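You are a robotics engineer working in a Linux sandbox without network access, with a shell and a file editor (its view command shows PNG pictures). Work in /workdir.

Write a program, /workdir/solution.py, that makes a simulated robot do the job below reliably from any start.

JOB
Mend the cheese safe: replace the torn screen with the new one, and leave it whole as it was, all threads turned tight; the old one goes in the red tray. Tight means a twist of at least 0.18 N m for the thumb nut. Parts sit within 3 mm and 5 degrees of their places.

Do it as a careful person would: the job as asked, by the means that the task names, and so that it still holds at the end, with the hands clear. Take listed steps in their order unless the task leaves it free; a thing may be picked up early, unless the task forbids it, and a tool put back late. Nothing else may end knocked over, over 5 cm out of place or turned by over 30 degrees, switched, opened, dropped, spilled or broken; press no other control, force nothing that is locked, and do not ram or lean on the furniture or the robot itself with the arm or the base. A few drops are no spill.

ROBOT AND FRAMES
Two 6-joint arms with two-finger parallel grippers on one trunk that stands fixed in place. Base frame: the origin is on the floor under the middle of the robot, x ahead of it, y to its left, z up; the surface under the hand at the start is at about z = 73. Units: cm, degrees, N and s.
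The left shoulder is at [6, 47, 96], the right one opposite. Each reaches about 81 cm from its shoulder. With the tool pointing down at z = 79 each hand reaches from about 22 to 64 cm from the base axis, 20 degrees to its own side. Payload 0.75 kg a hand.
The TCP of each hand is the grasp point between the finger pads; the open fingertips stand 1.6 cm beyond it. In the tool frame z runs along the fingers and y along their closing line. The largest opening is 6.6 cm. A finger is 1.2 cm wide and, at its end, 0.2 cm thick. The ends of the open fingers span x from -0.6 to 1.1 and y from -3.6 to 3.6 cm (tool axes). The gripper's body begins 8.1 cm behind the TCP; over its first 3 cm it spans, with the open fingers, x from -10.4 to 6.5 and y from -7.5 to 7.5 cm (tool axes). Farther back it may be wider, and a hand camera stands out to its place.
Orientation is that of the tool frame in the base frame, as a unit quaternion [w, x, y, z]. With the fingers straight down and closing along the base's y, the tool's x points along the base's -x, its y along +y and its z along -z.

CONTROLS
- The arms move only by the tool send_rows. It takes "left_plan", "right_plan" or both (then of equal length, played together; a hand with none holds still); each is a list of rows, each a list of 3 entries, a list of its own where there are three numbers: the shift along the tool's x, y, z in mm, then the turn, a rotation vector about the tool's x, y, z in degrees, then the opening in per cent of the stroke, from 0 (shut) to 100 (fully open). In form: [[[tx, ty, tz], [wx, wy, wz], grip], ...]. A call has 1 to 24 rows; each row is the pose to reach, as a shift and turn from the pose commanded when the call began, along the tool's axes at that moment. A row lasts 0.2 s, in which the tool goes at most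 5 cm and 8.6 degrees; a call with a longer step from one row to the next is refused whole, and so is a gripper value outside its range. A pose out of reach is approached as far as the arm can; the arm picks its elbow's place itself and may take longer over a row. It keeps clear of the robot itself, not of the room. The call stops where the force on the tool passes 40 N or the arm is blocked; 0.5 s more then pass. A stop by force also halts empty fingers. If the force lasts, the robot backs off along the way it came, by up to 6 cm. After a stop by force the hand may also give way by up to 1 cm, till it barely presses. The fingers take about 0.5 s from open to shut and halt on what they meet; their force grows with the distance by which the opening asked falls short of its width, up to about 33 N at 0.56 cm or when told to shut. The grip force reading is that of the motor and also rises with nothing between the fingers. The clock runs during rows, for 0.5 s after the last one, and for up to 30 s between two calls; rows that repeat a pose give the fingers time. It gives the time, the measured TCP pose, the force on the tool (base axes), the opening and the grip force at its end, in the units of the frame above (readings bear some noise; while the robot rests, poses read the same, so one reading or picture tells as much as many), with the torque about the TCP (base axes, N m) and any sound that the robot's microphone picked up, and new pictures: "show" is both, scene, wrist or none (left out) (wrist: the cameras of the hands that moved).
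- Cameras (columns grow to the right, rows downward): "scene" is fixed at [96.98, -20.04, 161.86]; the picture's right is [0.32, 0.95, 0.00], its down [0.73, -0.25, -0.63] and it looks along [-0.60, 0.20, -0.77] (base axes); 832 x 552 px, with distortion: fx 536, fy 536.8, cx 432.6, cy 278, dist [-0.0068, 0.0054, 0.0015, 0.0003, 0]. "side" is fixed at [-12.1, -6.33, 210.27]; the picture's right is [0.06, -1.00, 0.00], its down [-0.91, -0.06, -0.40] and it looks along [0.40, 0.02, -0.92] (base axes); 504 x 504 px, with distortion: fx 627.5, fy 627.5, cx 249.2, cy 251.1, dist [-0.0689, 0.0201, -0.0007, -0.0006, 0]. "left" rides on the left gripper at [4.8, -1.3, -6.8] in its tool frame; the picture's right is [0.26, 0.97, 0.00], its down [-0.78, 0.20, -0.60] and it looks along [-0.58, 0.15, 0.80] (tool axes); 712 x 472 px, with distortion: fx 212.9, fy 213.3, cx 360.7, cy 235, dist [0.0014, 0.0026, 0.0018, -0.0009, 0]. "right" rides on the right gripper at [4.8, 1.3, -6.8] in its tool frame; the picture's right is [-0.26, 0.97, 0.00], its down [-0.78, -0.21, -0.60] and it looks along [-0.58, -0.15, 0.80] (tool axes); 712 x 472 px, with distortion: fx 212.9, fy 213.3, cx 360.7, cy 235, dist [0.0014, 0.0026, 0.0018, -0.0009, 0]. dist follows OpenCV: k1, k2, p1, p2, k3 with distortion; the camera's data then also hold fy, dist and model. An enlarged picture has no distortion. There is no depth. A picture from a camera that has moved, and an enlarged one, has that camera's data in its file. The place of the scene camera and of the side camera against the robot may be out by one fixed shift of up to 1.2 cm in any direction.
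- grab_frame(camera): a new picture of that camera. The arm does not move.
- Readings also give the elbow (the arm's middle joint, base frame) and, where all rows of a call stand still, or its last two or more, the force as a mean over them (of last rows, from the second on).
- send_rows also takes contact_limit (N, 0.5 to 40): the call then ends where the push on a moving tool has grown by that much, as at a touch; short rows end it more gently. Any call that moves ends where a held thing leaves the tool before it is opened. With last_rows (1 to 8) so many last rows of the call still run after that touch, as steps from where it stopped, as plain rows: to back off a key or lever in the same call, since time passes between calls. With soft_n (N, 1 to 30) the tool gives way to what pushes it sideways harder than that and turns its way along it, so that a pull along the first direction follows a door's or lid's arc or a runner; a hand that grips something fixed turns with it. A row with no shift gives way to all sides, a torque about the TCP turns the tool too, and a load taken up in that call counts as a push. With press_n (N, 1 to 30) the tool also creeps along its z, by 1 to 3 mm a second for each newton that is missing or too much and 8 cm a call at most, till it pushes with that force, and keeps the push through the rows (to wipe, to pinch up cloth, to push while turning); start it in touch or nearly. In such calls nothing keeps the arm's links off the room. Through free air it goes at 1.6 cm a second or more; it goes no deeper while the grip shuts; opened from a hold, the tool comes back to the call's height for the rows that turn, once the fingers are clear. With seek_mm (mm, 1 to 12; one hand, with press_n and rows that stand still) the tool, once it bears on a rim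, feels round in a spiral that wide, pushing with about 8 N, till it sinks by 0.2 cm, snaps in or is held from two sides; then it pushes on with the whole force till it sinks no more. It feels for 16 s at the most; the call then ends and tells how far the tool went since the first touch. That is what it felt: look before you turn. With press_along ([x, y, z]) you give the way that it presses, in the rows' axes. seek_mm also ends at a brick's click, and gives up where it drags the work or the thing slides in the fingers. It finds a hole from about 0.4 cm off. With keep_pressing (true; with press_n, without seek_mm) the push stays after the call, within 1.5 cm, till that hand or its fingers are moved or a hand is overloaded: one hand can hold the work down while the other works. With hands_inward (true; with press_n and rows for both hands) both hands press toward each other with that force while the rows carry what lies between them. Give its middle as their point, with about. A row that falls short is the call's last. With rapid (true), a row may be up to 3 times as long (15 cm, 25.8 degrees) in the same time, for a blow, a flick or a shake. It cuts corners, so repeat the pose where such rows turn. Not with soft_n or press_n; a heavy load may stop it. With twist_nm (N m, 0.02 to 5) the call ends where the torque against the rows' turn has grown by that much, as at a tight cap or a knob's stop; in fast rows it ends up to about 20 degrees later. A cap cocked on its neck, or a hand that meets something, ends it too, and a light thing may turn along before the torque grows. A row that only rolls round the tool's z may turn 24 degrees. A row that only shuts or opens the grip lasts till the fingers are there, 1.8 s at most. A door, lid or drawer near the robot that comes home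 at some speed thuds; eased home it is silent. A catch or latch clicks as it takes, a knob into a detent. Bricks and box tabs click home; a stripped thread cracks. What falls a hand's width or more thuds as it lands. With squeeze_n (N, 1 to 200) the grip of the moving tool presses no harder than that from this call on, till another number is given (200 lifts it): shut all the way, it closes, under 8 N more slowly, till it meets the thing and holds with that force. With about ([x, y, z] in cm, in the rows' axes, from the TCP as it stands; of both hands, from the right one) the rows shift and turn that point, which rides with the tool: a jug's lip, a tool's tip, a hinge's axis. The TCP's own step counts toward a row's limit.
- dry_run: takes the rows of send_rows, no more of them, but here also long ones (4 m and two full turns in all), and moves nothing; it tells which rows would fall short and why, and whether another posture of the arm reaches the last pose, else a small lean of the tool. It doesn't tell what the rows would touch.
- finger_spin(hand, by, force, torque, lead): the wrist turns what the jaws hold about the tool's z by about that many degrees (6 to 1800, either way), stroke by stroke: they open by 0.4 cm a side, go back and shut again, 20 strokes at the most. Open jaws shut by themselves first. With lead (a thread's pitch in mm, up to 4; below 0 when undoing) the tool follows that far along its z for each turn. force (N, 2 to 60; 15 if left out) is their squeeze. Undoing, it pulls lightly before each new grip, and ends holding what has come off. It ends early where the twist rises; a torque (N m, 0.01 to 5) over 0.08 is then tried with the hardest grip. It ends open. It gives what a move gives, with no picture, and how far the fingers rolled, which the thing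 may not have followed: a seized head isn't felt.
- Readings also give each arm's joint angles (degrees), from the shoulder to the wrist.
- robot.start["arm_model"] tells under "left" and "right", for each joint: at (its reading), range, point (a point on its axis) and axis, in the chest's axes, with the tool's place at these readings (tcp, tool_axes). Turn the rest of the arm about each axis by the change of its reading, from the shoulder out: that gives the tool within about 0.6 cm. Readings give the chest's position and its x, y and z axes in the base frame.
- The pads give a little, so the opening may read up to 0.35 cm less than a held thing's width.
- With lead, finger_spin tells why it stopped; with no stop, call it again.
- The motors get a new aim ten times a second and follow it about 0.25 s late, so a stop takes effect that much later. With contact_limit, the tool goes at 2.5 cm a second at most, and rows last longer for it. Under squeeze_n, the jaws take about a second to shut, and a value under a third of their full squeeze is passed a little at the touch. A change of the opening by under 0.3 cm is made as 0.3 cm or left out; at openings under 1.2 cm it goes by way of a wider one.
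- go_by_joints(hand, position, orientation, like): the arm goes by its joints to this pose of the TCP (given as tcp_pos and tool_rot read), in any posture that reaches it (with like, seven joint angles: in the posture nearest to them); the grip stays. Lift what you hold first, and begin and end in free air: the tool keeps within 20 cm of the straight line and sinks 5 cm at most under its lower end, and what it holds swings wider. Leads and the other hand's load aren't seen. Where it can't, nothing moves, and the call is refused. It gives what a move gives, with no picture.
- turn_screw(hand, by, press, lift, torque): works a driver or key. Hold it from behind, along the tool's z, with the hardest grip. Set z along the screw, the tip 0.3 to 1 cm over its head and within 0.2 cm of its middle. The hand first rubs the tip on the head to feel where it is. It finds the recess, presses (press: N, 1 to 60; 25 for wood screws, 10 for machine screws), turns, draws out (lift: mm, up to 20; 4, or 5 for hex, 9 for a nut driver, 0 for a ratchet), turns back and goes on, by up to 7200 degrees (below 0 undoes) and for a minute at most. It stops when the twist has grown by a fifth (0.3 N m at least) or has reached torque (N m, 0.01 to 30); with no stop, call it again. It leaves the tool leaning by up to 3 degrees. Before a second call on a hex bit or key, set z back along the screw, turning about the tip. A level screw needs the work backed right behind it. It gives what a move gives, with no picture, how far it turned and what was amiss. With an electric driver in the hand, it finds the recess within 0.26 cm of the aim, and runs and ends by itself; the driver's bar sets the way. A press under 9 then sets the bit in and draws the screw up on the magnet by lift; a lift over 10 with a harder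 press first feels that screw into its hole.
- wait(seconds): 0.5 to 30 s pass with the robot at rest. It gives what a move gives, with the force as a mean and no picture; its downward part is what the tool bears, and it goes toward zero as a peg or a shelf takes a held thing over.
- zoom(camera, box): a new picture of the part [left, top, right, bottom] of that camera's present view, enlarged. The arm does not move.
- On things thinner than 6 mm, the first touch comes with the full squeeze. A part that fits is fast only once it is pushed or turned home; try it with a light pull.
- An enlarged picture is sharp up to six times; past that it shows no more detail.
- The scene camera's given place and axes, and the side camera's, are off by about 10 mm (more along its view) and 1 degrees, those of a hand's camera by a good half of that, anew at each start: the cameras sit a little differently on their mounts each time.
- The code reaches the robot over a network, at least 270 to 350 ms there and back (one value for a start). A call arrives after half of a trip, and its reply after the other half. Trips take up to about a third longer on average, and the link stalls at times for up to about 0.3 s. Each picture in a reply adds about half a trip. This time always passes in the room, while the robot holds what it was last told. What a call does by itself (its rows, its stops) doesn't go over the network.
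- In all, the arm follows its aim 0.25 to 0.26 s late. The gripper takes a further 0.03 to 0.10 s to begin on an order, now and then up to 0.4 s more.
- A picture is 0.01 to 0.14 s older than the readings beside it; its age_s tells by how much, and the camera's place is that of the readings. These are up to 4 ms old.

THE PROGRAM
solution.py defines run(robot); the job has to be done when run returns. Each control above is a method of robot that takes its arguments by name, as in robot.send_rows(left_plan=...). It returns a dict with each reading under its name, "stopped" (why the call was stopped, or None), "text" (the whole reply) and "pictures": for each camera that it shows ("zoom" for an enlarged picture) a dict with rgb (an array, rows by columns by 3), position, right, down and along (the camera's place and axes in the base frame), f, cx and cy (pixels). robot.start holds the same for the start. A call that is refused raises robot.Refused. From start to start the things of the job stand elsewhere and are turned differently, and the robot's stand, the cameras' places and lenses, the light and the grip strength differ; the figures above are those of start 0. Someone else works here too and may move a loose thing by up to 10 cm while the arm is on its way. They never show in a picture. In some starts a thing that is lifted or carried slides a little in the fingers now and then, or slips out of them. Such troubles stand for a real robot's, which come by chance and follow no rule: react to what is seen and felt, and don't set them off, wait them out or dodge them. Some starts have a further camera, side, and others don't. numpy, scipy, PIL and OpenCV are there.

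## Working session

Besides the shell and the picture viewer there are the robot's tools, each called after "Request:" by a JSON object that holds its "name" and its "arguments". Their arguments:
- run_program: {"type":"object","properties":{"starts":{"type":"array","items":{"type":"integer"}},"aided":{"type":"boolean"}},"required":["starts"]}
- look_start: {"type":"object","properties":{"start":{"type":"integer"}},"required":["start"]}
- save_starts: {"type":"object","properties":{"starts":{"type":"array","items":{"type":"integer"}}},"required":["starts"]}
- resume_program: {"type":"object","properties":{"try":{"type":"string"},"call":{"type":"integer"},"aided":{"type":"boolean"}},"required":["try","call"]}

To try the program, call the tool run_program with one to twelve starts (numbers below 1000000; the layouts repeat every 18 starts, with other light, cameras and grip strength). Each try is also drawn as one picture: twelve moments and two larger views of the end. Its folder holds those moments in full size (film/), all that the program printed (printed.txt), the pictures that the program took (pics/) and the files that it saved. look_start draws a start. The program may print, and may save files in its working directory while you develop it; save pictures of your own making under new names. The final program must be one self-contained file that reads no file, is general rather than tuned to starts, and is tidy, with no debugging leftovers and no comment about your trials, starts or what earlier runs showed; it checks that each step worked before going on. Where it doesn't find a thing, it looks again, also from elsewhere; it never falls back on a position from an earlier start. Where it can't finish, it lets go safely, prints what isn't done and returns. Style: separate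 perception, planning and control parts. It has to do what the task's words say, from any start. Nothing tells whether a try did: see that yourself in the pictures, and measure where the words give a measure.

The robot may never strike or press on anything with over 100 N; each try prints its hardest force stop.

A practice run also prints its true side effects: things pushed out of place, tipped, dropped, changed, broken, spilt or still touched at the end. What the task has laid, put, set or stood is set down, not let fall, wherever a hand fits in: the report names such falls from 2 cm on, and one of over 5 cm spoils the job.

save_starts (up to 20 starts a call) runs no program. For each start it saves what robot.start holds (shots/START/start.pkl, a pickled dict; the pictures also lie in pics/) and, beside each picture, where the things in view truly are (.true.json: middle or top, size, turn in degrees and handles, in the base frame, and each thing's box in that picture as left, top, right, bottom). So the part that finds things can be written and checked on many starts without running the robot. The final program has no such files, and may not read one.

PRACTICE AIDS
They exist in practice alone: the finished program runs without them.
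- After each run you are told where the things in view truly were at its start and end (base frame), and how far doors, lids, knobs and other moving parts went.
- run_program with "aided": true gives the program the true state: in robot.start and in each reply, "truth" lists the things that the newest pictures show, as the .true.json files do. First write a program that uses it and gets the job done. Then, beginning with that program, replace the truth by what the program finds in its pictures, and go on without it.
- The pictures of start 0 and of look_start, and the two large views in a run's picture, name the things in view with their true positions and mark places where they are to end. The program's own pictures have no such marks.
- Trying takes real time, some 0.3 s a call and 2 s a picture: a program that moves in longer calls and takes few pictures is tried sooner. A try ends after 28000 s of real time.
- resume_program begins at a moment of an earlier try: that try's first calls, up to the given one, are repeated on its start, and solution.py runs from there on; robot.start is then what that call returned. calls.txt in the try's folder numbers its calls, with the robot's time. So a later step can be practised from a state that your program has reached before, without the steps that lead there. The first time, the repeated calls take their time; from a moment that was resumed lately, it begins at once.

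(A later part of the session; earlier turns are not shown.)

```bash
cd /workdir; wc -l src/*.py dev/*.py; cat src/a_geometry.py src/b_shapes.py
```

```text
   187 src/a_geometry.py
   177 src/b_shapes.py
   229 src/c_picture.py
   224 src/d_world.py
    81 src/e_search.py
   370 src/f_plan.py
   165 src/g_control.py
   259 src/h_crew.py
   459 src/i_job.py
    28 dev/core.py
    16 dev/ed.py
    32 dev/ex.py
   134 dev/harness.py
    73 dev/lib0.py
   110 dev/old_control.py
     5 dev/short.py
    17 dev/t1.py
    12 dev/t10.py
    20 dev/t11.py
    14 dev/t12.py
    32 dev/t13.py
    21 dev/t14.py
    19 dev/t15.py
    15 dev/t16.py
    22 dev/t17.py
    37 dev/t18.py
    18 dev/t19.py
    22 dev/t2.py
    16 dev/t20.py
    12 dev/t21.py
    13 dev/t22.py
    21 dev/t23.py
     6 dev/t24.py
    10 dev/t25.py
    12 dev/t26.py
    18 dev/t27.py
     9 dev/t28.py
     9 dev/t29.py
    27 dev/t3.py
    10 dev/t30.py
    18 dev/t31.py
    15 dev/t4.py
    37 dev/t5.py
    12 dev/t6.py
    40 dev/t7.py
    18 dev/t8.py
     8 dev/t9.py
    19 dev/v.py
    92 dev/vis0.py
  3220 total
"""Mend the cheese safe: swap its torn screen for the new one and close it up again.

Lengths are in cm, angles in degrees, and a pose is a 4 x 4 matrix. The parts of this file:
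geometry, shapes, perception, planning, control, and the job itself.
"""
from collections import namedtuple
from copy import deepcopy
from functools import lru_cache
from itertools import product

import cv2
import numpy as np
from numpy.linalg import inv, norm
from scipy.spatial import ConvexHull
from scipy.spatial.transform import Rotation


class Trouble(Exception):
    """A step could not be done."""


# ======================================================================== geometry

OTHER = {"left": "right", "right": "left"}
UP = np.array([0.0, 0.0, 1.0])


def rot(vector):
    return cv2.Rodrigues(np.radians(np.asarray(vector, float)))[0]


def rot_z(angle):
    return rot([0, 0, angle])


def turn_of(pose):
    """The rotation vector of a pose or a rotation matrix."""
    return np.degrees(Rotation.from_matrix(pose[:3, :3]).as_rotvec())


def frame(rotation=None, origin=(0, 0, 0)):
    pose = np.eye(4)
    if rotation is not None:
        pose[:3, :3] = rotation
    pose[:3, 3] = origin
    return pose


def shift(x=0.0, y=0.0, z=0.0):
    return frame(None, (x, y, z))


def nudge(step):
    """The pose of a shift and a rotation vector."""
    return frame(rot(step[3:]), step[:3])


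def step_of(pose):
    return np.r_[pose[:3, 3], turn_of(pose)]


def apply(pose, points):
    return np.asarray(points, float) @ pose[:3, :3].T + pose[:3, 3]


def blend(a, b, share):
    turn = turn_of(b[:3, :3] @ a[:3, :3].T)
    return frame(rot(turn * share) @ a[:3, :3], a[:3, 3] + share * (b[:3, 3] - a[:3, 3]))


def squared_up(axes):
    u, _, v = np.linalg.svd(np.array(axes, float).T)
    return u @ v


def heading(vector):
    return float(np.degrees(np.arctan2(vector[1], vector[0])))


def wrap(angle, period=360.0):
    return (angle + period / 2) % period - period / 2


def angle_about(axis, a, b):
    """The turn about an axis that takes one vector towards another."""
    return np.degrees(np.arctan2(axis @ np.cross(a, b), a @ b - (a @ axis) * (b @ axis)))


def levelled(pose):
    """The upright pose with the same place and heading."""
    return frame(rot_z(heading(pose[:3, 0])), pose[:3, 3])


def unturned(pose):
    """The pose with the same place and z axis that is the least turned."""
    return frame(Rotation.align_vectors([pose[:3, 2]], [(0, 0, 1)])[0].as_matrix(), pose[:3, 3])


def tilt(pose):
    return float(np.degrees(np.arccos(np.clip(pose[2, 2], -1, 1))))


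def pointing(yaw, lean=0.0):
    """Fingers down, closing across the heading `yaw`, their tips leaning towards that heading."""
    return rot_z(yaw) @ rot([0, 180 - lean, 0])


class Kinematics:
    """One arm's six joints, from the robot's own description."""
    JOINTS = [0, 1, 3, 4, 5, 6]
    FULL_STRETCH = 61.0
    GIVE = np.array([0, 0.023, 0.019, 0.05, 0.04, 0.5])

    def __init__(self, start, side):
        model = start["arm_model"][side]
        chest = frame(squared_up(start["chest axes"]), start["chest position"])
        self.home = np.array(model["at"])[self.JOINTS]
        self.limits = np.array(model["range"])[self.JOINTS]
        self.points = apply(chest, np.array(model["point"])[self.JOINTS])
        axes = np.array(model["axis"])[self.JOINTS] @ chest[:3, :3].T
        self.axes = axes / norm(axes, axis=1)[:, None]
        self.tool = chest @ frame(squared_up(model["tool_axes"]), model["tcp"])
        self.shoulder = self.points[1]
        self.wrist = apply(inv(self.tool), self.points[4])

    def chain(self, joints):
        links = [np.eye(4)]
        for axis, point, angle in zip(self.axes, self.points, joints - self.home):
            turn = rot(axis * angle)
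            links.append(links[-1] @ frame(turn, point - turn @ point))
        return links

    def forward(self, joints):
        return self.chain(joints)[-1] @ self.tool

    def jacobian(self, joints):
        links = self.chain(joints)
        tool = links[-1] @ self.tool
        axes = np.array([link[:3, :3] @ axis for link, axis in zip(links, self.axes)])
        points = np.array([apply(link, point) for link, point in zip(links, self.points)])
        return tool, np.vstack([np.radians(np.cross(axes, tool[:3, 3] - points)).T, axes.T])

    def posture(self, pose):
        """The joint angles for a pose, with the elbow up and the wrist bent down."""
        axes, wrist = self.axes, apply(pose, self.wrist) - self.shoulder
        upper, lower = self.points[2] - self.shoulder, self.points[4] - self.points[2]
        bend = (wrist @ wrist - upper @ upper - lower @ lower) / (2 * norm(upper) * norm(lower))
        turns = np.zeros(6)
        turns[0] = angle_about(axes[0], upper + lower, wrist)
        turns[2] = np.degrees(np.arccos(np.clip(bend, -1, 0.998))) - angle_about(axes[2], upper, lower)
        turns[1] = angle_about(axes[1], upper + rot(axes[2] * turns[2]) @ lower, rot(-axes[0] * turns[0]) @ wrist)
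        rest = (inv(self.chain(self.home + turns)[-1]) @ pose @ inv(self.tool))[:3, :3]
        along = rest @ axes[5]
        turns[4] = np.degrees(np.arccos(np.clip(axes[3] @ along, -1, 1))) - angle_about(axes[4], axes[3], axes[5])
        turns[3] = angle_about(axes[3], rot(axes[4] * turns[4]) @ axes[5], along)
        turns[5] = turn_of(rot(-axes[4] * turns[4]) @ rot(-axes[3] * turns[3]) @ rest) @ axes[5]
        return wrap(self.home + turns)

    def inverse(self, pose):
        """The posture, made exact."""
        joints = self.posture(pose)
        tool, jacobian = self.jacobian(joints)
        error = np.r_[pose[:3, 3] - tool[:3, 3], turn_of(pose @ inv(tool))]
        return joints + np.clip(np.linalg.solve(jacobian, error), -0.5, 0.5)

    def refined(self, joints, position):
        """Coarse joint readings, corrected by the finer reading of the tool's position."""
        tool, jacobian = self.jacobian(joints)
        return joints + np.linalg.pinv(jacobian[:3]) @ (position - tool[:3, 3])

    def stretch(self, pose):
        """How far the wrist is from the shoulder."""
        return norm(apply(pose, self.wrist) - self.shoulder)

    def manages(self, pose, joints):
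        """Whether a pose, with its posture, is within reach and keeps the wrist from turning over."""
        within = (joints > self.limits[:, 0] + 1) & (joints < self.limits[:, 1] - 1)
        return within.all() and joints[4] > 8 and abs(joints[3]) < 125 and self.stretch(pose) < self.FULL_STRETCH

    def sag(self, joints):
        """How far the soft joints give under the arm's own weight."""
        tool, jacobian = self.jacobian(joints)
        weight = tool[:3, :3] @ [-1.5, 0, -12]
        levers = -np.degrees(jacobian[2]) - np.cross(jacobian[3:].T, weight)[:, 2]
        return self.GIVE * levers


# ======================================================================== shapes

class Solid:
    """A convex body. One without a colour is never looked for: it only hides what is behind it."""

    def __init__(self, corners, colour=None):
        self.corners, self.colour = np.array(corners, float), colour
        self.middle = self.corners.mean(0)
        hull = ConvexHull(self.corners)
        self.planes = np.unique(hull.equations.round(6), axis=0)
        pairs = [(i, j) for i, around in enumerate(hull.neighbors) for j in around
                 if j > i and norm(hull.equations[i] - hull.equations[j]) > 1e-5]
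        self.ends = np.array([self.corners[np.intersect1d(hull.simplices[i], hull.simplices[j])]
                              for i, j in pairs])
        self.sides = hull.equations[np.array(pairs)]
        self.wire = np.vstack([np.linspace(a, b, min(int(norm(b - a) / 1.2) + 2, 16)) for a, b in self.ends])

    def moved(self, pose):
        return Solid(apply(pose, self.corners), self.colour)

    def outline(self, eye, spacing):
        """Points along the silhouette as seen from `eye`: the columns of an Outline."""
        facing = self.sides @ np.r_[eye, 1] > 0
        rim = facing[:, 0] != facing[:, 1]
        starts, spans = self.ends[rim, 0], self.ends[rim, 1] - self.ends[rim, 0]
        lengths = norm(spans, axis=1)
        counts = np.round(lengths / spacing + 0.2).astype(int)
        which = np.repeat(np.arange(len(counts)), counts)
        shares = (np.arange(len(which)) - (np.cumsum(counts) - counts)[which] + 0.5) / counts[which]
        return (starts[which] + spans[which] * shares[:, None], (spans / lengths[:, None])[which],
                -self.sides[rim, :, :3].sum(1)[which], lengths[which] / counts[which],
                np.full(len(which), self.colour))

    def hides(self, eye, points):
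        height = self.planes @ np.r_[eye, 1] + 0.02
        rate = (points - eye) @ self.planes[:, :3].T
        crossing = -height / np.where(abs(rate) < 1e-9, 1e-9, rate)
        enter = np.where(rate < 0, crossing, -np.inf).max(1)
        leave = np.where(rate >= 0, crossing, np.inf).min(1)
        return (enter < leave) & (enter < 1) & (leave > 0)


def box(x, y, z, colour=None, bevel=0.0):
    """A box between the given bounds, with its edges cut back by `bevel`."""
    corners = np.array([[a, b, c] for a in x for b in y for c in z], float)
    if bevel:
        inward = bevel * np.sign(corners.mean(0) - corners)
        corners = np.vstack([corners + inward * (1 - axis) for axis in np.eye(3)])
    return Solid(corners, colour)


def turned(profile, colour=None, half=0.0):
    """An upright round body from its (radius, height) profile; with `half`, a square one with round corners."""
    angles = np.radians(np.arange(7.5, 360, 15))
    around = np.c_[np.cos(angles), np.sin(angles)]
    return Solid([[*(radius * way + half * np.sign(way)), height] for radius, height in profile for way in around],
                 colour)


def moved(solids, pose):
    return [solid.moved(pose) for solid in solids]


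def span(half):
    return -half, half


def marks(colour, weight, points):
    """Places where a thing shows a colour or, with a negative weight, does not."""
    return [(*point, colour, weight / len(points)) for point in points]


def ring(half, height, count=4):
    return [apply(frame(rot_z(turn)), (half, along, height)) for turn in (0, 90, 180, 270)
            for along in np.linspace(-half, half, count, endpoint=False)]


def extent(shape):
    """A shape's half width and height."""
    top = np.vstack([solid.corners for solid in shape.bulk]).max(0)
    return top[:2].max(), top[2]


def finger_section(side, opening, back, swell=0.0):
    return [[x, side * (opening / 2 + y), FINGER_END - back]
            for x in (-0.23 - 0.324 * back - swell, 0.78 + 0.205 * back + swell)
            for y in (0.01 + 0.085 * back - swell, 0.17 + 0.433 * back + swell)]


@lru_cache(maxsize=None)
def hand(opening):
    """A hand in its tool frame."""
    def finger(side, tip, root, swell=0.0, colour=None):
        return Solid(finger_section(side, opening, tip, swell) + finger_section(side, opening, root, swell), colour)

    seen = [part for side in (-1, 1) for part in (finger(side, 0, 2.6, colour="black"), finger(side, 2.2, 7, 0.1))]
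    bulk = [part for side in (-1, 1) for part in (finger(side, 0, 4), finger(side, 4, 9.7, 0.4))]
    return Shape(seen, bulk + HAND_BODY, [])


# What a thing looks like, what must not be hit, and the colours by which it is found.
Shape = namedtuple("Shape", "solids bulk marks")
NOTHING = Shape([], [], [])

TABLE_HEIGHT = 73.0
TABLE = Shape([], [box((0, 100), span(85), (-20, 0))], [])
ROBOT_BEAM = box((-15, 17), span(60), (60, 90))
FINGER_END, WIDEST = 1.62, 6.6
PADS = shift(0.27, 0, 1.0)
HAND_BODY = [Solid([[x, y, z] for x, z in ((3, -9), (3, -7.4), (5.6, -6.1), (6.6, -7.6), (6.2, -9))
                    for y in span(2.6)]),
             box((-4, 3.5), span(7.5), (-15, -8.1)), box((-11.8, -4), span(2.8), (-15, -8.1)),
             box(span(3.5), span(3.5), (-24, -15))]

# A nut's, the roof's and a screen's frames have their origin in the middle of the underside.
NUT_WIDTH, NUT_MIDDLE, PITCH, THREAD = 2.6, 1.1, 0.1, 0.6
NUT = Shape([turned([(1.22, 0.55), (1.3, 0.62), (1.3, 1.53), (1.22, 1.6)], "brass"),
             turned([(0.68, 0), (0.68, 0.6)], "brass")],
            [box(span(1.2), span(1.2), (0, 1.6))],
            marks("brass", 1, [(0, 0, 1.2), *ring(0.5, 1.2, 1)]) + marks("brass", -1, ring(2.8, 1.2, 2)))

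KNOB_WIDTH, KNOB_MIDDLE = 2.7, 3.1
ROOF = Shape([box(span(9.6), span(9.6), (0, 1), "white"), box(span(9.6), span(9.6), (0.99, 1), "white"),
              turned([(1.1, 2.2), (1.35, 2.45), (1.35, 3.7), (1.1, 4.0)], "blue"), turned([(1.1, 1), (0.9, 2.3)])],
             [box(span(9.6), span(9.6), (0, 1)), box(span(1.25), span(1.25), (1, 4))],
             marks("blue", 0.5, [(0, 0, 3)]) + marks("pale", 0.5, ring(5, 1) + ring(8.4, 1))
             + marks("pale", -0.3, ring(11, 1)) + marks("blue", -0.6, ring(5, 1)))

SCREEN_THICK, SCREEN_HALF, SCREEN_TALL, SCREEN_LIFT = 0.68, 6.84, 12.9, 14.0
SCREEN = Shape([*(box(span(0.34), span(SCREEN_HALF), z, "blue", 0.08) for z in ((0, 1.5), (11.4, 12.9))),
                *(box(span(0.34), y, (0, 12.9), "blue", 0.08) for y in ((-6.84, -5.34), (5.34, 6.84))),
                box(span(0.02), span(5.4), (1.4, 11.5))],
               [box(span(0.34), span(SCREEN_HALF), (0, SCREEN_TALL))], [])

# The other frames have their origin on the table, under the thing's middle.
HOLDER_SLOT = shift(z=1.0)
HOLDER = Shape([box(span(4), span(8.5), (0, 3), "wood", 0.1)], [box(span(4), span(8.5), (0, 3))], [])
FULL_HOLDER = Shape(HOLDER.solids + moved(SCREEN.solids, HOLDER_SLOT), HOLDER.bulk + moved(SCREEN.bulk, HOLDER_SLOT),
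                    marks("blue", 0.35, [(0, y, 13.2) for y in range(-6, 7, 2)])
                    + marks("blue", 0.35, [(0, y, z) for y in span(6.1) for z in (5, 8, 11)])
                    + marks("blue", -0.4, [(0, y, z) for y in (-9, 0, 9) for z in (8, 16)])
                    + marks("wood", 0.3, [(x, y, 3) for x in span(2.5) for y in (-7.5, -3, 3, 7.5)]))

TRAY_FLOOR, TRAY_INSIDE = 0.4, 8.7
TRAY = Shape([turned([(1.15, 0), (1.42, 2.5)], "red", 7.5)], [box(span(9), span(9), (0, 2.5))],
             marks("red", 1, ring(3, 1) + ring(7.6, 1)) + marks("red", -1, ring(10.8, 1)))

POST_TOP, ROOF_TOP, STUD_TOP = 15.2, 16.2, 17.6
ROOF_SEAT = shift(z=POST_TOP)
STUDS = [shift(-7.75, 7.75, ROOF_TOP), shift(7.75, -7.75, ROOF_TOP)]
SLOTS = [frame(rot_z(turn)) @ shift(-7.4, 0, 2.2) for turn in (0, 90, 180, 270)]
STUD = Shape([turned([(0.25, 0), (0.25, STUD_TOP - ROOF_TOP)], "brass")], [], [])
POST = [box((6.9, 8.5), (6.9, 8.5), (2.2, POST_TOP), "white"), box((6.35, 7), (6.35, 7), (2.2, POST_TOP)),
        box((7.8, 8.5), (6.35, 8.5), (2.2, POST_TOP), "white"), box((6.35, 8.5), (7.8, 8.5), (2.2, POST_TOP), "white")]
BARE_STUD = turned([(0.25, -1), (0.25, STUD_TOP - ROOF_TOP)], "brass")
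STUD_BULK = [box(span(0.25), span(0.25), (-1, 1.4)).moved(stud) for stud in STUDS]
SAFE_BULK = [box(span(8.8), span(8.8), (0, POST_TOP))] + STUD_BULK
SAFE_FRAME = [box((6.35, 8.5), (6.35, 8.5), (0, POST_TOP)).moved(frame(rot_z(turn)))
              for turn in (0, 90, 180, 270)] + STUD_BULK
ROOF_MARKS = [(x, y, z + POST_TOP, *rest) for x, y, z, *rest in ROOF.marks]
ROOFED_SAFE = Shape(moved(ROOF.solids, ROOF_SEAT) + SAFE_BULK[:1], moved(ROOF.bulk, ROOF_SEAT) + SAFE_BULK, ROOF_MARKS)
SHUT_SAFE = Shape(ROOFED_SAFE.solids + [part.moved(stud) for stud in STUDS for part in NUT.solids],
                  ROOFED_SAFE.bulk + [part.moved(stud) for stud in STUDS for part in NUT.bulk],
                  ROOF_MARKS + marks("brass", 0.6, [apply(stud, (0, 0, 1.2)) for stud in STUDS]))


@lru_cache(maxsize=None)
def open_safe(empty=None):
    """The safe without its roof, and without the screen of one slot."""
    slots = [slot for index, slot in enumerate(SLOTS) if index != empty]
    solids = [part.moved(slot) for slot in slots for part in SCREEN.solids]
    solids += [part.moved(frame(rot_z(turn))) for turn in (0, 90, 180, 270) for part in POST]
    solids += [BARE_STUD.moved(stud) for stud in STUDS] + [box(span(8.8), span(8.8), (0, 2.2))]
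    bars = [apply(slot, (0, y, 12.2)) for slot in slots for y in (-5, -2, 2, 5)]
    return Shape(solids, SAFE_BULK, marks("blue", 1, bars) + marks("blue", -0.5, ring(11, 14.4) + ring(4, 14.4)))
```

```bash
cd /workdir; cat src/c_picture.py src/d_world.py
```

```text
# ======================================================================== perception: pictures

def is_blue(rgb):
    r, g, b = np.moveaxis(rgb, -1, 0)
    return (b > 1.35 * r + 8) & (b > 1.08 * g) & (b > 40)


def is_brass(rgb):
    r, g, b = np.moveaxis(rgb, -1, 0)
    return (r > 1.2 * b + 10) & (g > 1.1 * b + 6) & (g > 0.45 * r) & (g < 1.08 * r) & (r > 25)


def is_red(rgb):
    r, g, b = np.moveaxis(rgb, -1, 0)
    return (r > 1.3 * g + 10) & (r > 1.25 * b + 10) & (g < 1.3 * b + 8) & (r > 55)


def is_wood(rgb):
    r, g, b = np.moveaxis(rgb, -1, 0)
    return (r > 1.08 * g) & (r > 1.25 * b) & (g > b) & (r > 45)


def is_white(rgb):
    top, low = rgb.max(-1), rgb.min(-1)
    return (top > 70) & (top - low < 0.27 * top)


def is_black(rgb):
    top, low = rgb.max(-1), rgb.min(-1)
    return (top < 75) & (top - low < 0.3 * top + 6)


COLOURS = {"blue": is_blue, "brass": is_brass, "red": is_red, "wood": is_wood, "white": is_white,
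           "black": is_black}


class Picture:
    """A camera's picture with its lens and the pose that the robot gives for it."""

    def __init__(self, camera, data, gain=1.0):
        self.camera = camera
        self.rgb = np.asarray(data["rgb"])
        self.set_gain(gain)
        self.size = np.array(self.rgb.shape[1::-1])
        self.focus = np.array([data["f"], data.get("fy", data["f"])], float)
        self.centre = np.array([data["cx"], data["cy"]], float)
        self.distortion = np.array(data.get("dist", np.zeros(5)), float)
        self.pose = frame(squared_up([data["right"], data["down"], data["along"]]), data["position"])

    def set_gain(self, gain):
        self.smooth = cv2.GaussianBlur(self.rgb.astype(np.float32), (0, 0), 0.7) * np.float32(gain)
        self.brightest = np.full(3, 255.0) * gain

    def project(self, points):
        """Pixels of points given in the camera's frame."""
        depth = np.maximum(points[..., 2], 1e-3)
        x, y = points[..., 0] / depth, points[..., 1] / depth
        k1, k2, p1, p2 = self.distortion[:4]
        rr = np.minimum(x * x + y * y, 8.0)
        gain = 1 + rr * (k1 + rr * k2)
        flat = np.stack([x * gain + 2 * p1 * x * y + p2 * (rr + 2 * x * x),
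                         y * gain + p1 * (rr + 2 * y * y) + 2 * p2 * x * y], -1)
        return flat * self.focus + self.centre

    def rays(self, pixels):
        lens = np.array([[self.focus[0], 0, self.centre[0]], [0, self.focus[1], self.centre[1]], [0, 0, 1]])
        flat = cv2.undistortPoints(np.array(pixels, float).reshape(-1, 1, 2), lens, self.distortion)
        return np.c_[flat.reshape(-1, 2), np.ones(len(flat))]

    def inside(self, pixels, margin=4):
        return ((pixels > margin) & (pixels < self.size - 1 - margin)).all(-1)

    def colours(self, pixels):
        grid = np.clip(pixels, -1e4, 1e4).reshape(len(pixels), -1, 2).astype(np.float32)
        found = cv2.remap(self.smooth, grid[..., 0], grid[..., 1], cv2.INTER_LINEAR,
                          borderMode=cv2.BORDER_REPLICATE)
        return found.reshape(*pixels.shape[:-1], 3)


# ======================================================================== perception: fitting outlines

Outline = namedtuple("Outline", "points along inward length colour")
Fit = namedtuple("Fit", "pose information share count")
EDGE_BLUR = {"red": 0.1, "wood": 0.1, "brass": 0.035}  # for things with rounded or knurled edges


def hidden(solids, eye, points):
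    """Which of the points are behind one of the solids."""
    behind = np.zeros(len(points), bool)
    for solid in solids:
        behind |= solid.hides(eye, points)
    return behind


def visible_outline(picture, solids, pose, screens):
    """The sampled outline of a thing at `pose` in the camera's frame, as far as the picture can show it."""
    eye = inv(pose)[:3, 3]
    pieces = [solid.outline(eye, np.clip(4 * norm(solid.middle - eye) / picture.focus[0], 0.12, 0.5))
              for solid in solids if solid.colour]
    line = Outline(*(np.concatenate(column) for column in zip(*pieces)))
    points = apply(pose, line.points)
    keep = (points[:, 2] > 2) & picture.inside(picture.project(points)) & ~hidden(solids, eye, line.points)
    for other_pose, other_solids in screens:
        back = inv(other_pose)
        keep[keep] = ~hidden(other_solids, back[:3, 3], apply(back, points[keep]))
    return Outline(*(column[keep] for column in line))


def outward_normals(picture, pose, line):
    pixels = picture.project(apply(pose, line.points))
    along = picture.project(apply(pose, line.points + 0.01 * line.along)) - pixels
    normals = np.c_[along[:, 1], -along[:, 0]] / np.maximum(norm(along, axis=1), 1e-9)[:, None]
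    inward = picture.project(apply(pose, line.points + 0.01 * line.inward)) - pixels
    return pixels, normals * np.where((inward * normals).sum(1) > 0, -1, 1)[:, None]


def paleness(rgb):
    return (rgb.min(-1) + 10) / (rgb.max(-1) + 10)


def ends_patch(picture, inner, outer, colours):
    """Whether a patch of the colour can end between each pair of inner and outer samples. Brass may glare."""
    good = np.zeros(inner.shape[:-1], bool)
    for name in np.unique(colours):
        rows, test = colours == name, COLOURS[name]
        good[rows] = test(inner[rows])
        if name != "white":
            good[rows] &= ~test(outer[rows]) | (paleness(outer[rows]) > paleness(inner[rows]) + 0.15)
        if name == "brass":
            within, without = ((rgb[rows] / picture.brightest)[..., :2].min(-1) for rgb in (inner, outer))
            good[rows] |= (within > 0.94) & (without < 0.85)
    return good


def find_edges(picture, pixels, normals, reach, colours):
    """Along each outward normal, the offsets of the strongest edges that end a patch of the colour."""
    steps = np.arange(-np.ceil(reach.max()) - 3, np.ceil(reach.max()) + 3.5)
    lines = pixels[:, None] + steps[None, :, None] * normals[:, None]
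    across = np.c_[-normals[:, 1], normals[:, 0]][:, None]
    profile = sum(picture.colours(lines + k * across) for k in (-1.2, 0, 1.2)) / 3
    slope = norm(profile[:, 2:] - profile[:, :-2], axis=2) / 2
    before, middle, after = slope[:, 1:-3], slope[:, 2:-2], slope[:, 3:-1]
    good = (middle >= before) & (middle > after) & (middle > 2.0) & (abs(steps[3:-3]) <= reach[:, None])
    good &= ends_patch(picture, profile[:, 1:-5], profile[:, 6:], colours)
    bend = np.minimum(before - 2 * middle + after, -1e-6)
    offsets = steps[3:-3] + np.clip(0.5 * (before - after) / bend, -0.5, 0.5)
    strength = np.where(good, middle, 0)
    best = np.argsort(-strength, 1)[:, :3]
    strength = np.take_along_axis(strength, best, 1)
    return np.where(strength > 0.3 * strength[:, :1], np.take_along_axis(offsets, best, 1), 1e3)


def fit_outline(picture, solids, expected, doubt, screens=(), first=None):
    """Refine a thing's pose in the camera's frame by its outline.

    `doubt` is the covariance of `expected`; `screens` lists (pose, solids) of what may hide the thing;
    `first` is a better guess to begin from.
    """
    pose, prior, fit = expected if first is None else first, inv(doubt + 1e-8 * np.eye(6)), None
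    for widest in (25, 10, 4, 3) if first is None else (8, 5, 3):
        line = visible_outline(picture, solids, pose, screens)
        if len(line.points) >= 8:
            pixels = picture.project(apply(pose, line.points))
            clear = ~is_black(picture.colours(pixels[:, None])[:, 0]) | (line.colour == "black")
            line = Outline(*(column[clear] for column in line))
        if len(line.points) < 8:
            return None
        pixels, normals = outward_normals(picture, pose, line)

        def drift(trial):
            return ((picture.project(apply(trial, line.points)) - pixels) * normals).sum(1)

        slopes = np.stack([drift(pose @ nudge(step)) / 0.01 for step in 0.01 * np.eye(6)], 1)
        blur = np.array([EDGE_BLUR.get(colour, 0.02) for colour in line.colour])
        noise = np.hypot(0.3, blur * picture.focus[0] / apply(pose, line.points)[:, 2])
        spread = np.sqrt(np.einsum("ij,jk,ik->i", slopes, doubt, slopes))
        reach = np.minimum(2.5 * spread + 3 * noise + 1.5, widest * np.clip(noise / 0.6, 1, 2))
        edges = find_edges(picture, pixels, normals, reach, line.colour)
        for scale in (0.7, 0.5, 0.35, 0.25, 0.18, 0.18):
            misses = edges - drift(pose)[:, None]
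            miss = misses[np.arange(len(misses)), abs(misses).argmin(1)]
            width = np.maximum(scale * reach, 2 * noise)
            weight = line.length / 2.0 / noise ** 2 / (1 + (miss / width) ** 2) ** 2
            information = slopes.T @ (slopes * weight[:, None])
            pull = slopes.T @ (weight * miss) - prior @ step_of(inv(expected) @ pose)
            pose = pose @ nudge(np.linalg.solve(information + prior, pull))
        close = abs(miss) < 2.5 * noise
        fit = Fit(pose, information, close.mean(), int(close.sum()))
        TRACE(picture, pose, line, close)
    return fit


def rough_poses(picture, solids, expected, doubt, screens=(), count=5):
    """The likeliest few poses of a thing whose place is too uncertain for following its edges."""
    random = np.random.default_rng(0)
    values, vectors = np.linalg.eigh(doubt + 1e-8 * np.eye(6))
    root = vectors * np.sqrt(values)
    line = visible_outline(picture, solids, expected, screens)
    if len(line.points) < 8:
        return []
    share = np.zeros(len(line.points))
    for name in np.unique(line.colour):
        share[line.colour == name] = 1 / np.sqrt((line.colour == name).sum())
    chosen = random.choice(len(share), min(90, len(share)), replace=False, p=share / share.sum())
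    line = Outline(*(column[chosen] for column in line))
    normals = outward_normals(picture, expected, line)[1][:, None]

    def scores(draws, gap):
        steps = draws @ root.T
        turns = Rotation.from_rotvec(np.radians(steps[:, 3:])).as_matrix()
        points = np.einsum("nij,pj->pni", turns, line.points) + steps[:, :3]
        pixels = picture.project(apply(expected, points))
        inner, outer = picture.colours(pixels - gap * normals), picture.colours(pixels + gap * normals)
        tint = norm(inner / (inner.sum(-1, keepdims=True) + 30) - outer / (outer.sum(-1, keepdims=True) + 30),
                    axis=-1)
        good = ends_patch(picture, inner, outer, line.colour) & picture.inside(pixels) & ~is_black(outer)
        return (good * np.minimum(tint / 0.03, 1)).mean(0) - 0.004 * (draws ** 2).sum(1)

    draws = 1.3 * random.standard_normal((5000, 6))
    for gap, scatter in ((5, 0.35), (4, 0.2), (3, 0.1)):
        best = draws[np.argsort(-scores(draws, gap))[:40]]
        draws = np.vstack([best, np.repeat(best, 30, 0) + scatter * random.standard_normal((1200, 6))])
    found = []
    for draw in draws[np.argsort(-scores(draws, 2))[:300]]:
        if len(found) < count and all(norm(draw - other) > 1.0 for other in found):
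            found.append(draw)
    return [expected @ nudge(root @ draw) for draw in found]


# ======================================================================== perception: the world

class Belief:
    """A joint Gaussian over named groups of six numbers."""

    def __init__(self):
        self.mean, self.cov, self.slots = np.zeros(0), np.zeros((0, 0)), {}

    def reset(self, name, spread):
        if name not in self.slots:
            self.slots[name] = np.arange(6) + len(self.mean)
            self.mean, self.cov = np.pad(self.mean, (0, 6)), np.pad(self.cov, (0, 6))
        self.fade(name, np.zeros(6), spread)

    def of(self, name):
        return self.mean[self.slots[name]]

    def spread(self, name):
        return np.sqrt(abs(self.cov.diagonal()[self.slots[name]]))

    def fade(self, name, keep, spread):
        """Keep a share of what is known of a group and let the rest go back to `spread` about zero."""
        at = self.slots[name]
        self.mean[at] *= keep
        self.cov[at] *= keep[:, None]
        self.cov[:, at] *= keep
        self.loosen(name, np.sqrt(1 - keep ** 2) * spread)

    def loosen(self, name, spread):
        at = self.slots[name]
        self.cov[at, at] += np.square(spread)

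    def linearise(self, predict, names):
        """A predicted pose and how it is nudged by each number of the named groups."""
        pose = predict(self.mean)
        back, slopes = inv(pose), np.zeros((6, len(self.mean)))
        for index in np.concatenate([self.slots[name] for name in names]):
            if self.cov[index, index] > 0:
                trial = self.mean.copy()
                trial[index] += 0.01
                slopes[:, index] = step_of(back @ predict(trial)) / 0.01
        return pose, slopes

    def measure(self, slopes, miss, noise):
        """Take in a measurement that missed its prediction by `miss`."""
        doubt = slopes @ self.cov @ slopes.T
        self.learn(slopes, doubt @ np.linalg.solve(doubt + np.diag(noise ** 2), miss), np.diag(noise ** -2))

    def learn(self, slopes, step, information):
        """Take in a fit that moved the predicted pose by `step`."""
        cross = self.cov @ slopes.T
        doubt = slopes @ cross
        self.mean = self.mean + cross @ np.linalg.solve(doubt + 1e-8 * np.eye(6), step)
        self.cov = self.cov - cross @ information @ inv(np.eye(6) + doubt @ information) @ cross.T
        self.cov = (self.cov + self.cov.T) / 2


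Sighting = namedtuple("Sighting", "share count surprise")
Thing = namedtuple("Thing", "parent pivot pose shape")


def between_pads(pose, shape):
    """A held thing's pose in the tool frame, as the pads centre it and square it up."""
    if shape is SCREEN and abs(pose[1, 0]) < 0.7:
        return pose
    axis, kept = (pose[:3, 0], (0, 1, 0)) if shape is SCREEN else (pose[:3, 2], (1, 0, 1))
    pose = PADS @ frame(rot(np.degrees(np.cross(axis, axis * kept / norm(axis * kept))))) @ inv(PADS) @ pose
    return shift(y=-pose[1, 3]) @ pose


class World:
    """Where the hands, the cameras and the things truly are, as far as the pictures have shown.

    Each thing hangs from a parent at a nominal pose, with an unknown nudge about a pivot. Each arm has unknown
    fixed offsets in its joints, and some play that changes as it moves.
    """
    JOINT_OFFSETS = (1.3, 0.7, 0.7, 3.0, 1.0, 1.8)
    JOINT_PLAY = np.array([0.08, 0.1, 0.12, 0.2, 0.2, 0.2])
    IN_HAND = np.array([0.15, 0.05, 0.15, 0.6, 2.5, 0.6])
    SLID = np.array([0.35, 0.05, 0.35, 0.6, 6.0, 0.6])

    def __init__(self, start):
        self.belief, self.things, self.gains = Belief(), {}, {}
        self.arms = {side: Kinematics(start, side) for side in ("left", "right")}
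        self.joints = {side: arm.home for side, arm in self.arms.items()}
        self.openings = {side: start[side + "_opening"] for side in self.arms}
        self.put("table", None, shift(z=TABLE_HEIGHT), (0, 0, 0.4, 0, 0, 0), TABLE)
        for side in self.arms:
            self.belief.reset(side, self.JOINT_OFFSETS)
            self.belief.reset(side + " play", self.JOINT_PLAY)
        self.cameras = list(start["pictures"])
        for camera, data in start["pictures"].items():
            pose = Picture(camera, data).pose
            if camera in self.arms:
                self.put(camera + " camera", camera, inv(self.arms[camera].tool) @ pose,
                         (0.4, 0.4, 0.6, 0.3, 0.3, 0.3))
            else:
                self.put(camera + " camera", None, pose, (0.9, 0.9, 1.3, 0.8, 0.8, 0.8))

    def put(self, name, parent, pose, spread, shape=None, pivot=None):
        """Begin anew with a thing, at `pose` in its parent's frame."""
        shape = shape or (self.shape(name) if name in self.things else NOTHING)
        pivot = pose if pivot is None else pivot
        self.things[name] = Thing(parent, pivot, inv(pivot) @ pose, shape)
        self.belief.reset(name, spread)

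    def hold(self, name, side, pose, spread):
        """Let a thing go along with a hand from now on, at `pose` in its tool frame."""
        self.put(name, side, pose, spread, pivot=PADS)

    def forget(self, name):
        self.things.pop(name, None)

    def root(self, name):
        """What a thing rests on or in that itself stands on the table or is in a hand."""
        if name in self.arms or self.things[name].parent in ("table", *self.arms):
            return name
        return self.root(self.things[name].parent)

    def held(self, side):
        return [name for name, thing in self.things.items() if thing.parent == side and thing.shape.bulk]

    def reshape(self, name, shape):
        self.things[name] = self.things[name]._replace(shape=shape)

    def moved_to(self, side, joints):
        keep = np.exp(-abs(joints - self.joints[side]).max() / 25 - abs(joints - self.joints[side]) / 4)
        self.belief.fade(side + " play", keep, self.JOINT_PLAY)
        self.joints[side] = joints

    def offsets(self, side, state=None):
        state = self.belief.mean if state is None else state
        return state[self.belief.slots[side]] + state[self.belief.slots[side + " play"]]

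    def pose(self, name, state=None):
        if name is None:
            return np.eye(4)
        state = self.belief.mean if state is None else state
        if name in self.arms:
            return self.arms[name].forward(self.joints[name] + self.offsets(name, state))
        thing = self.things[name]
        return self.pose(thing.parent, state) @ thing.pivot @ nudge(state[self.belief.slots[name]]) @ thing.pose

    def within(self, outer, name, state=None):
        """The pose of one thing in another's frame."""
        return inv(self.pose(outer, state)) @ self.pose(name, state)

    def groups(self, name):
        if name is None:
            return set()
        return {name, name + " play"} if name in self.arms else {name} | self.groups(self.things[name].parent)

    def expect(self, outer, name):
        """The pose of one thing in another's frame, its slopes and its covariance."""
        pose, slopes = self.belief.linearise(lambda state: self.within(outer, name, state),
                                             self.groups(outer) ^ self.groups(name))
        return pose, slopes, slopes @ self.belief.cov @ slopes.T

    def shape(self, name):
        return hand(round(self.openings[name], 2)) if name in self.arms else self.things[name].shape

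    def picture(self, camera, data):
        picture = Picture(camera, data, self.gains.get(camera, 1.0))
        if camera in self.arms:
            tool = picture.pose @ inv(self.things[camera + " camera"].pivot)
            self.moved_to(camera, self.arms[camera].inverse(tool))
        return picture

    def balance(self, picture):
        """Set a camera's white balance by the white roof on the safe."""
        points = ring(2, ROOF_TOP) + ring(4, ROOF_TOP) + ring(6, ROOF_TOP, 8)
        pixels = picture.project(apply(self.within(picture.camera + " camera", "safe"), points))
        samples = picture.rgb[tuple(pixels[picture.inside(pixels)].round().astype(int).T[::-1])]
        samples = samples[samples.min(1) > 0.6 * np.percentile(samples.min(1), 90)] if len(samples) else samples
        if len(samples) >= 10:
            self.gains[picture.camera] = 200 / np.median(samples, 0)
            picture.set_gain(self.gains[picture.camera])

    def observe(self, picture, name, search=False):
        """Look for a thing where it is expected and learn from it. Returns the sighting, or None."""
        camera, solids = picture.camera + " camera", self.shape(name).solids
        expected, slopes, doubt = self.expect(camera, name)
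        screens = [(self.within(camera, other), self.shape(other).solids) for other in [*self.things, *self.arms]
                   if other != name and self.shape(other).solids and not (search and self.root(other) == name)]
        guesses = [None] + (rough_poses(picture, solids, expected, doubt, screens) if search else [])
        fits = [fit_outline(picture, solids, expected, doubt, screens, guess) for guess in guesses]
        fit = max(filter(None, fits), key=lambda fit: fit.share * fit.count, default=None)
        if fit:
            step = step_of(inv(expected) @ fit.pose)
            surprise = step @ np.linalg.solve(doubt + 1e-8 * np.eye(6), step)
            SEEN(picture, name, fit, step, surprise)
            if fit.share >= 0.5 and surprise < 60:
                self.belief.learn(slopes, step, fit.information)
                return Sighting(fit.share, fit.count, surprise)
        return None

    def choose(self, name, pictures, guesses, enough=1.0):
        """Settle on the guess at a thing's pose that some pictures bear out best. Returns its sightings.

        Each guess holds the arguments of `put` and tells whether to search round it. The first is favoured, and is
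        taken at once if every picture shows more than the share `enough` of its outline.
        """
        before, trials = self.belief, []
        for *guess, search in guesses:
            self.belief = deepcopy(before)
            self.put(name, *guess)
            seen = [self.observe(picture, name, search) for picture in pictures]
            merit = sum(each.share ** 2 * each.count * np.exp(-each.surprise / 80) for each in seen if each)
            trials.append((merit * (1 if trials else 1.15), self.belief, self.things[name], seen))
            if len(trials) == 1 and all(each and each.share > enough for each in seen):
                break
        _, self.belief, self.things[name], seen = max(trials, key=lambda trial: trial[0])
        return seen

    def track_held(self, name, pictures):
        """Follow a held thing, which may have slid or swung round between the pads."""
        side, shape = self.things[name].parent, self.shape(name)
        pose = inv(PADS) @ between_pads(self.within(side, name), shape)
        ways = [(0, self.IN_HAND), (0, self.SLID)]
        ways += [(way * swing, self.IN_HAND) for swing in (6, 12, 20, 30, 45, 60) for way in (-1, 1)]
        return self.choose(name, pictures, [(side, PADS @ frame(rot([0, swing, 0])) @ pose, spread, shape, PADS,
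                                             spread is self.SLID) for swing, spread in ways], 0.65)
```

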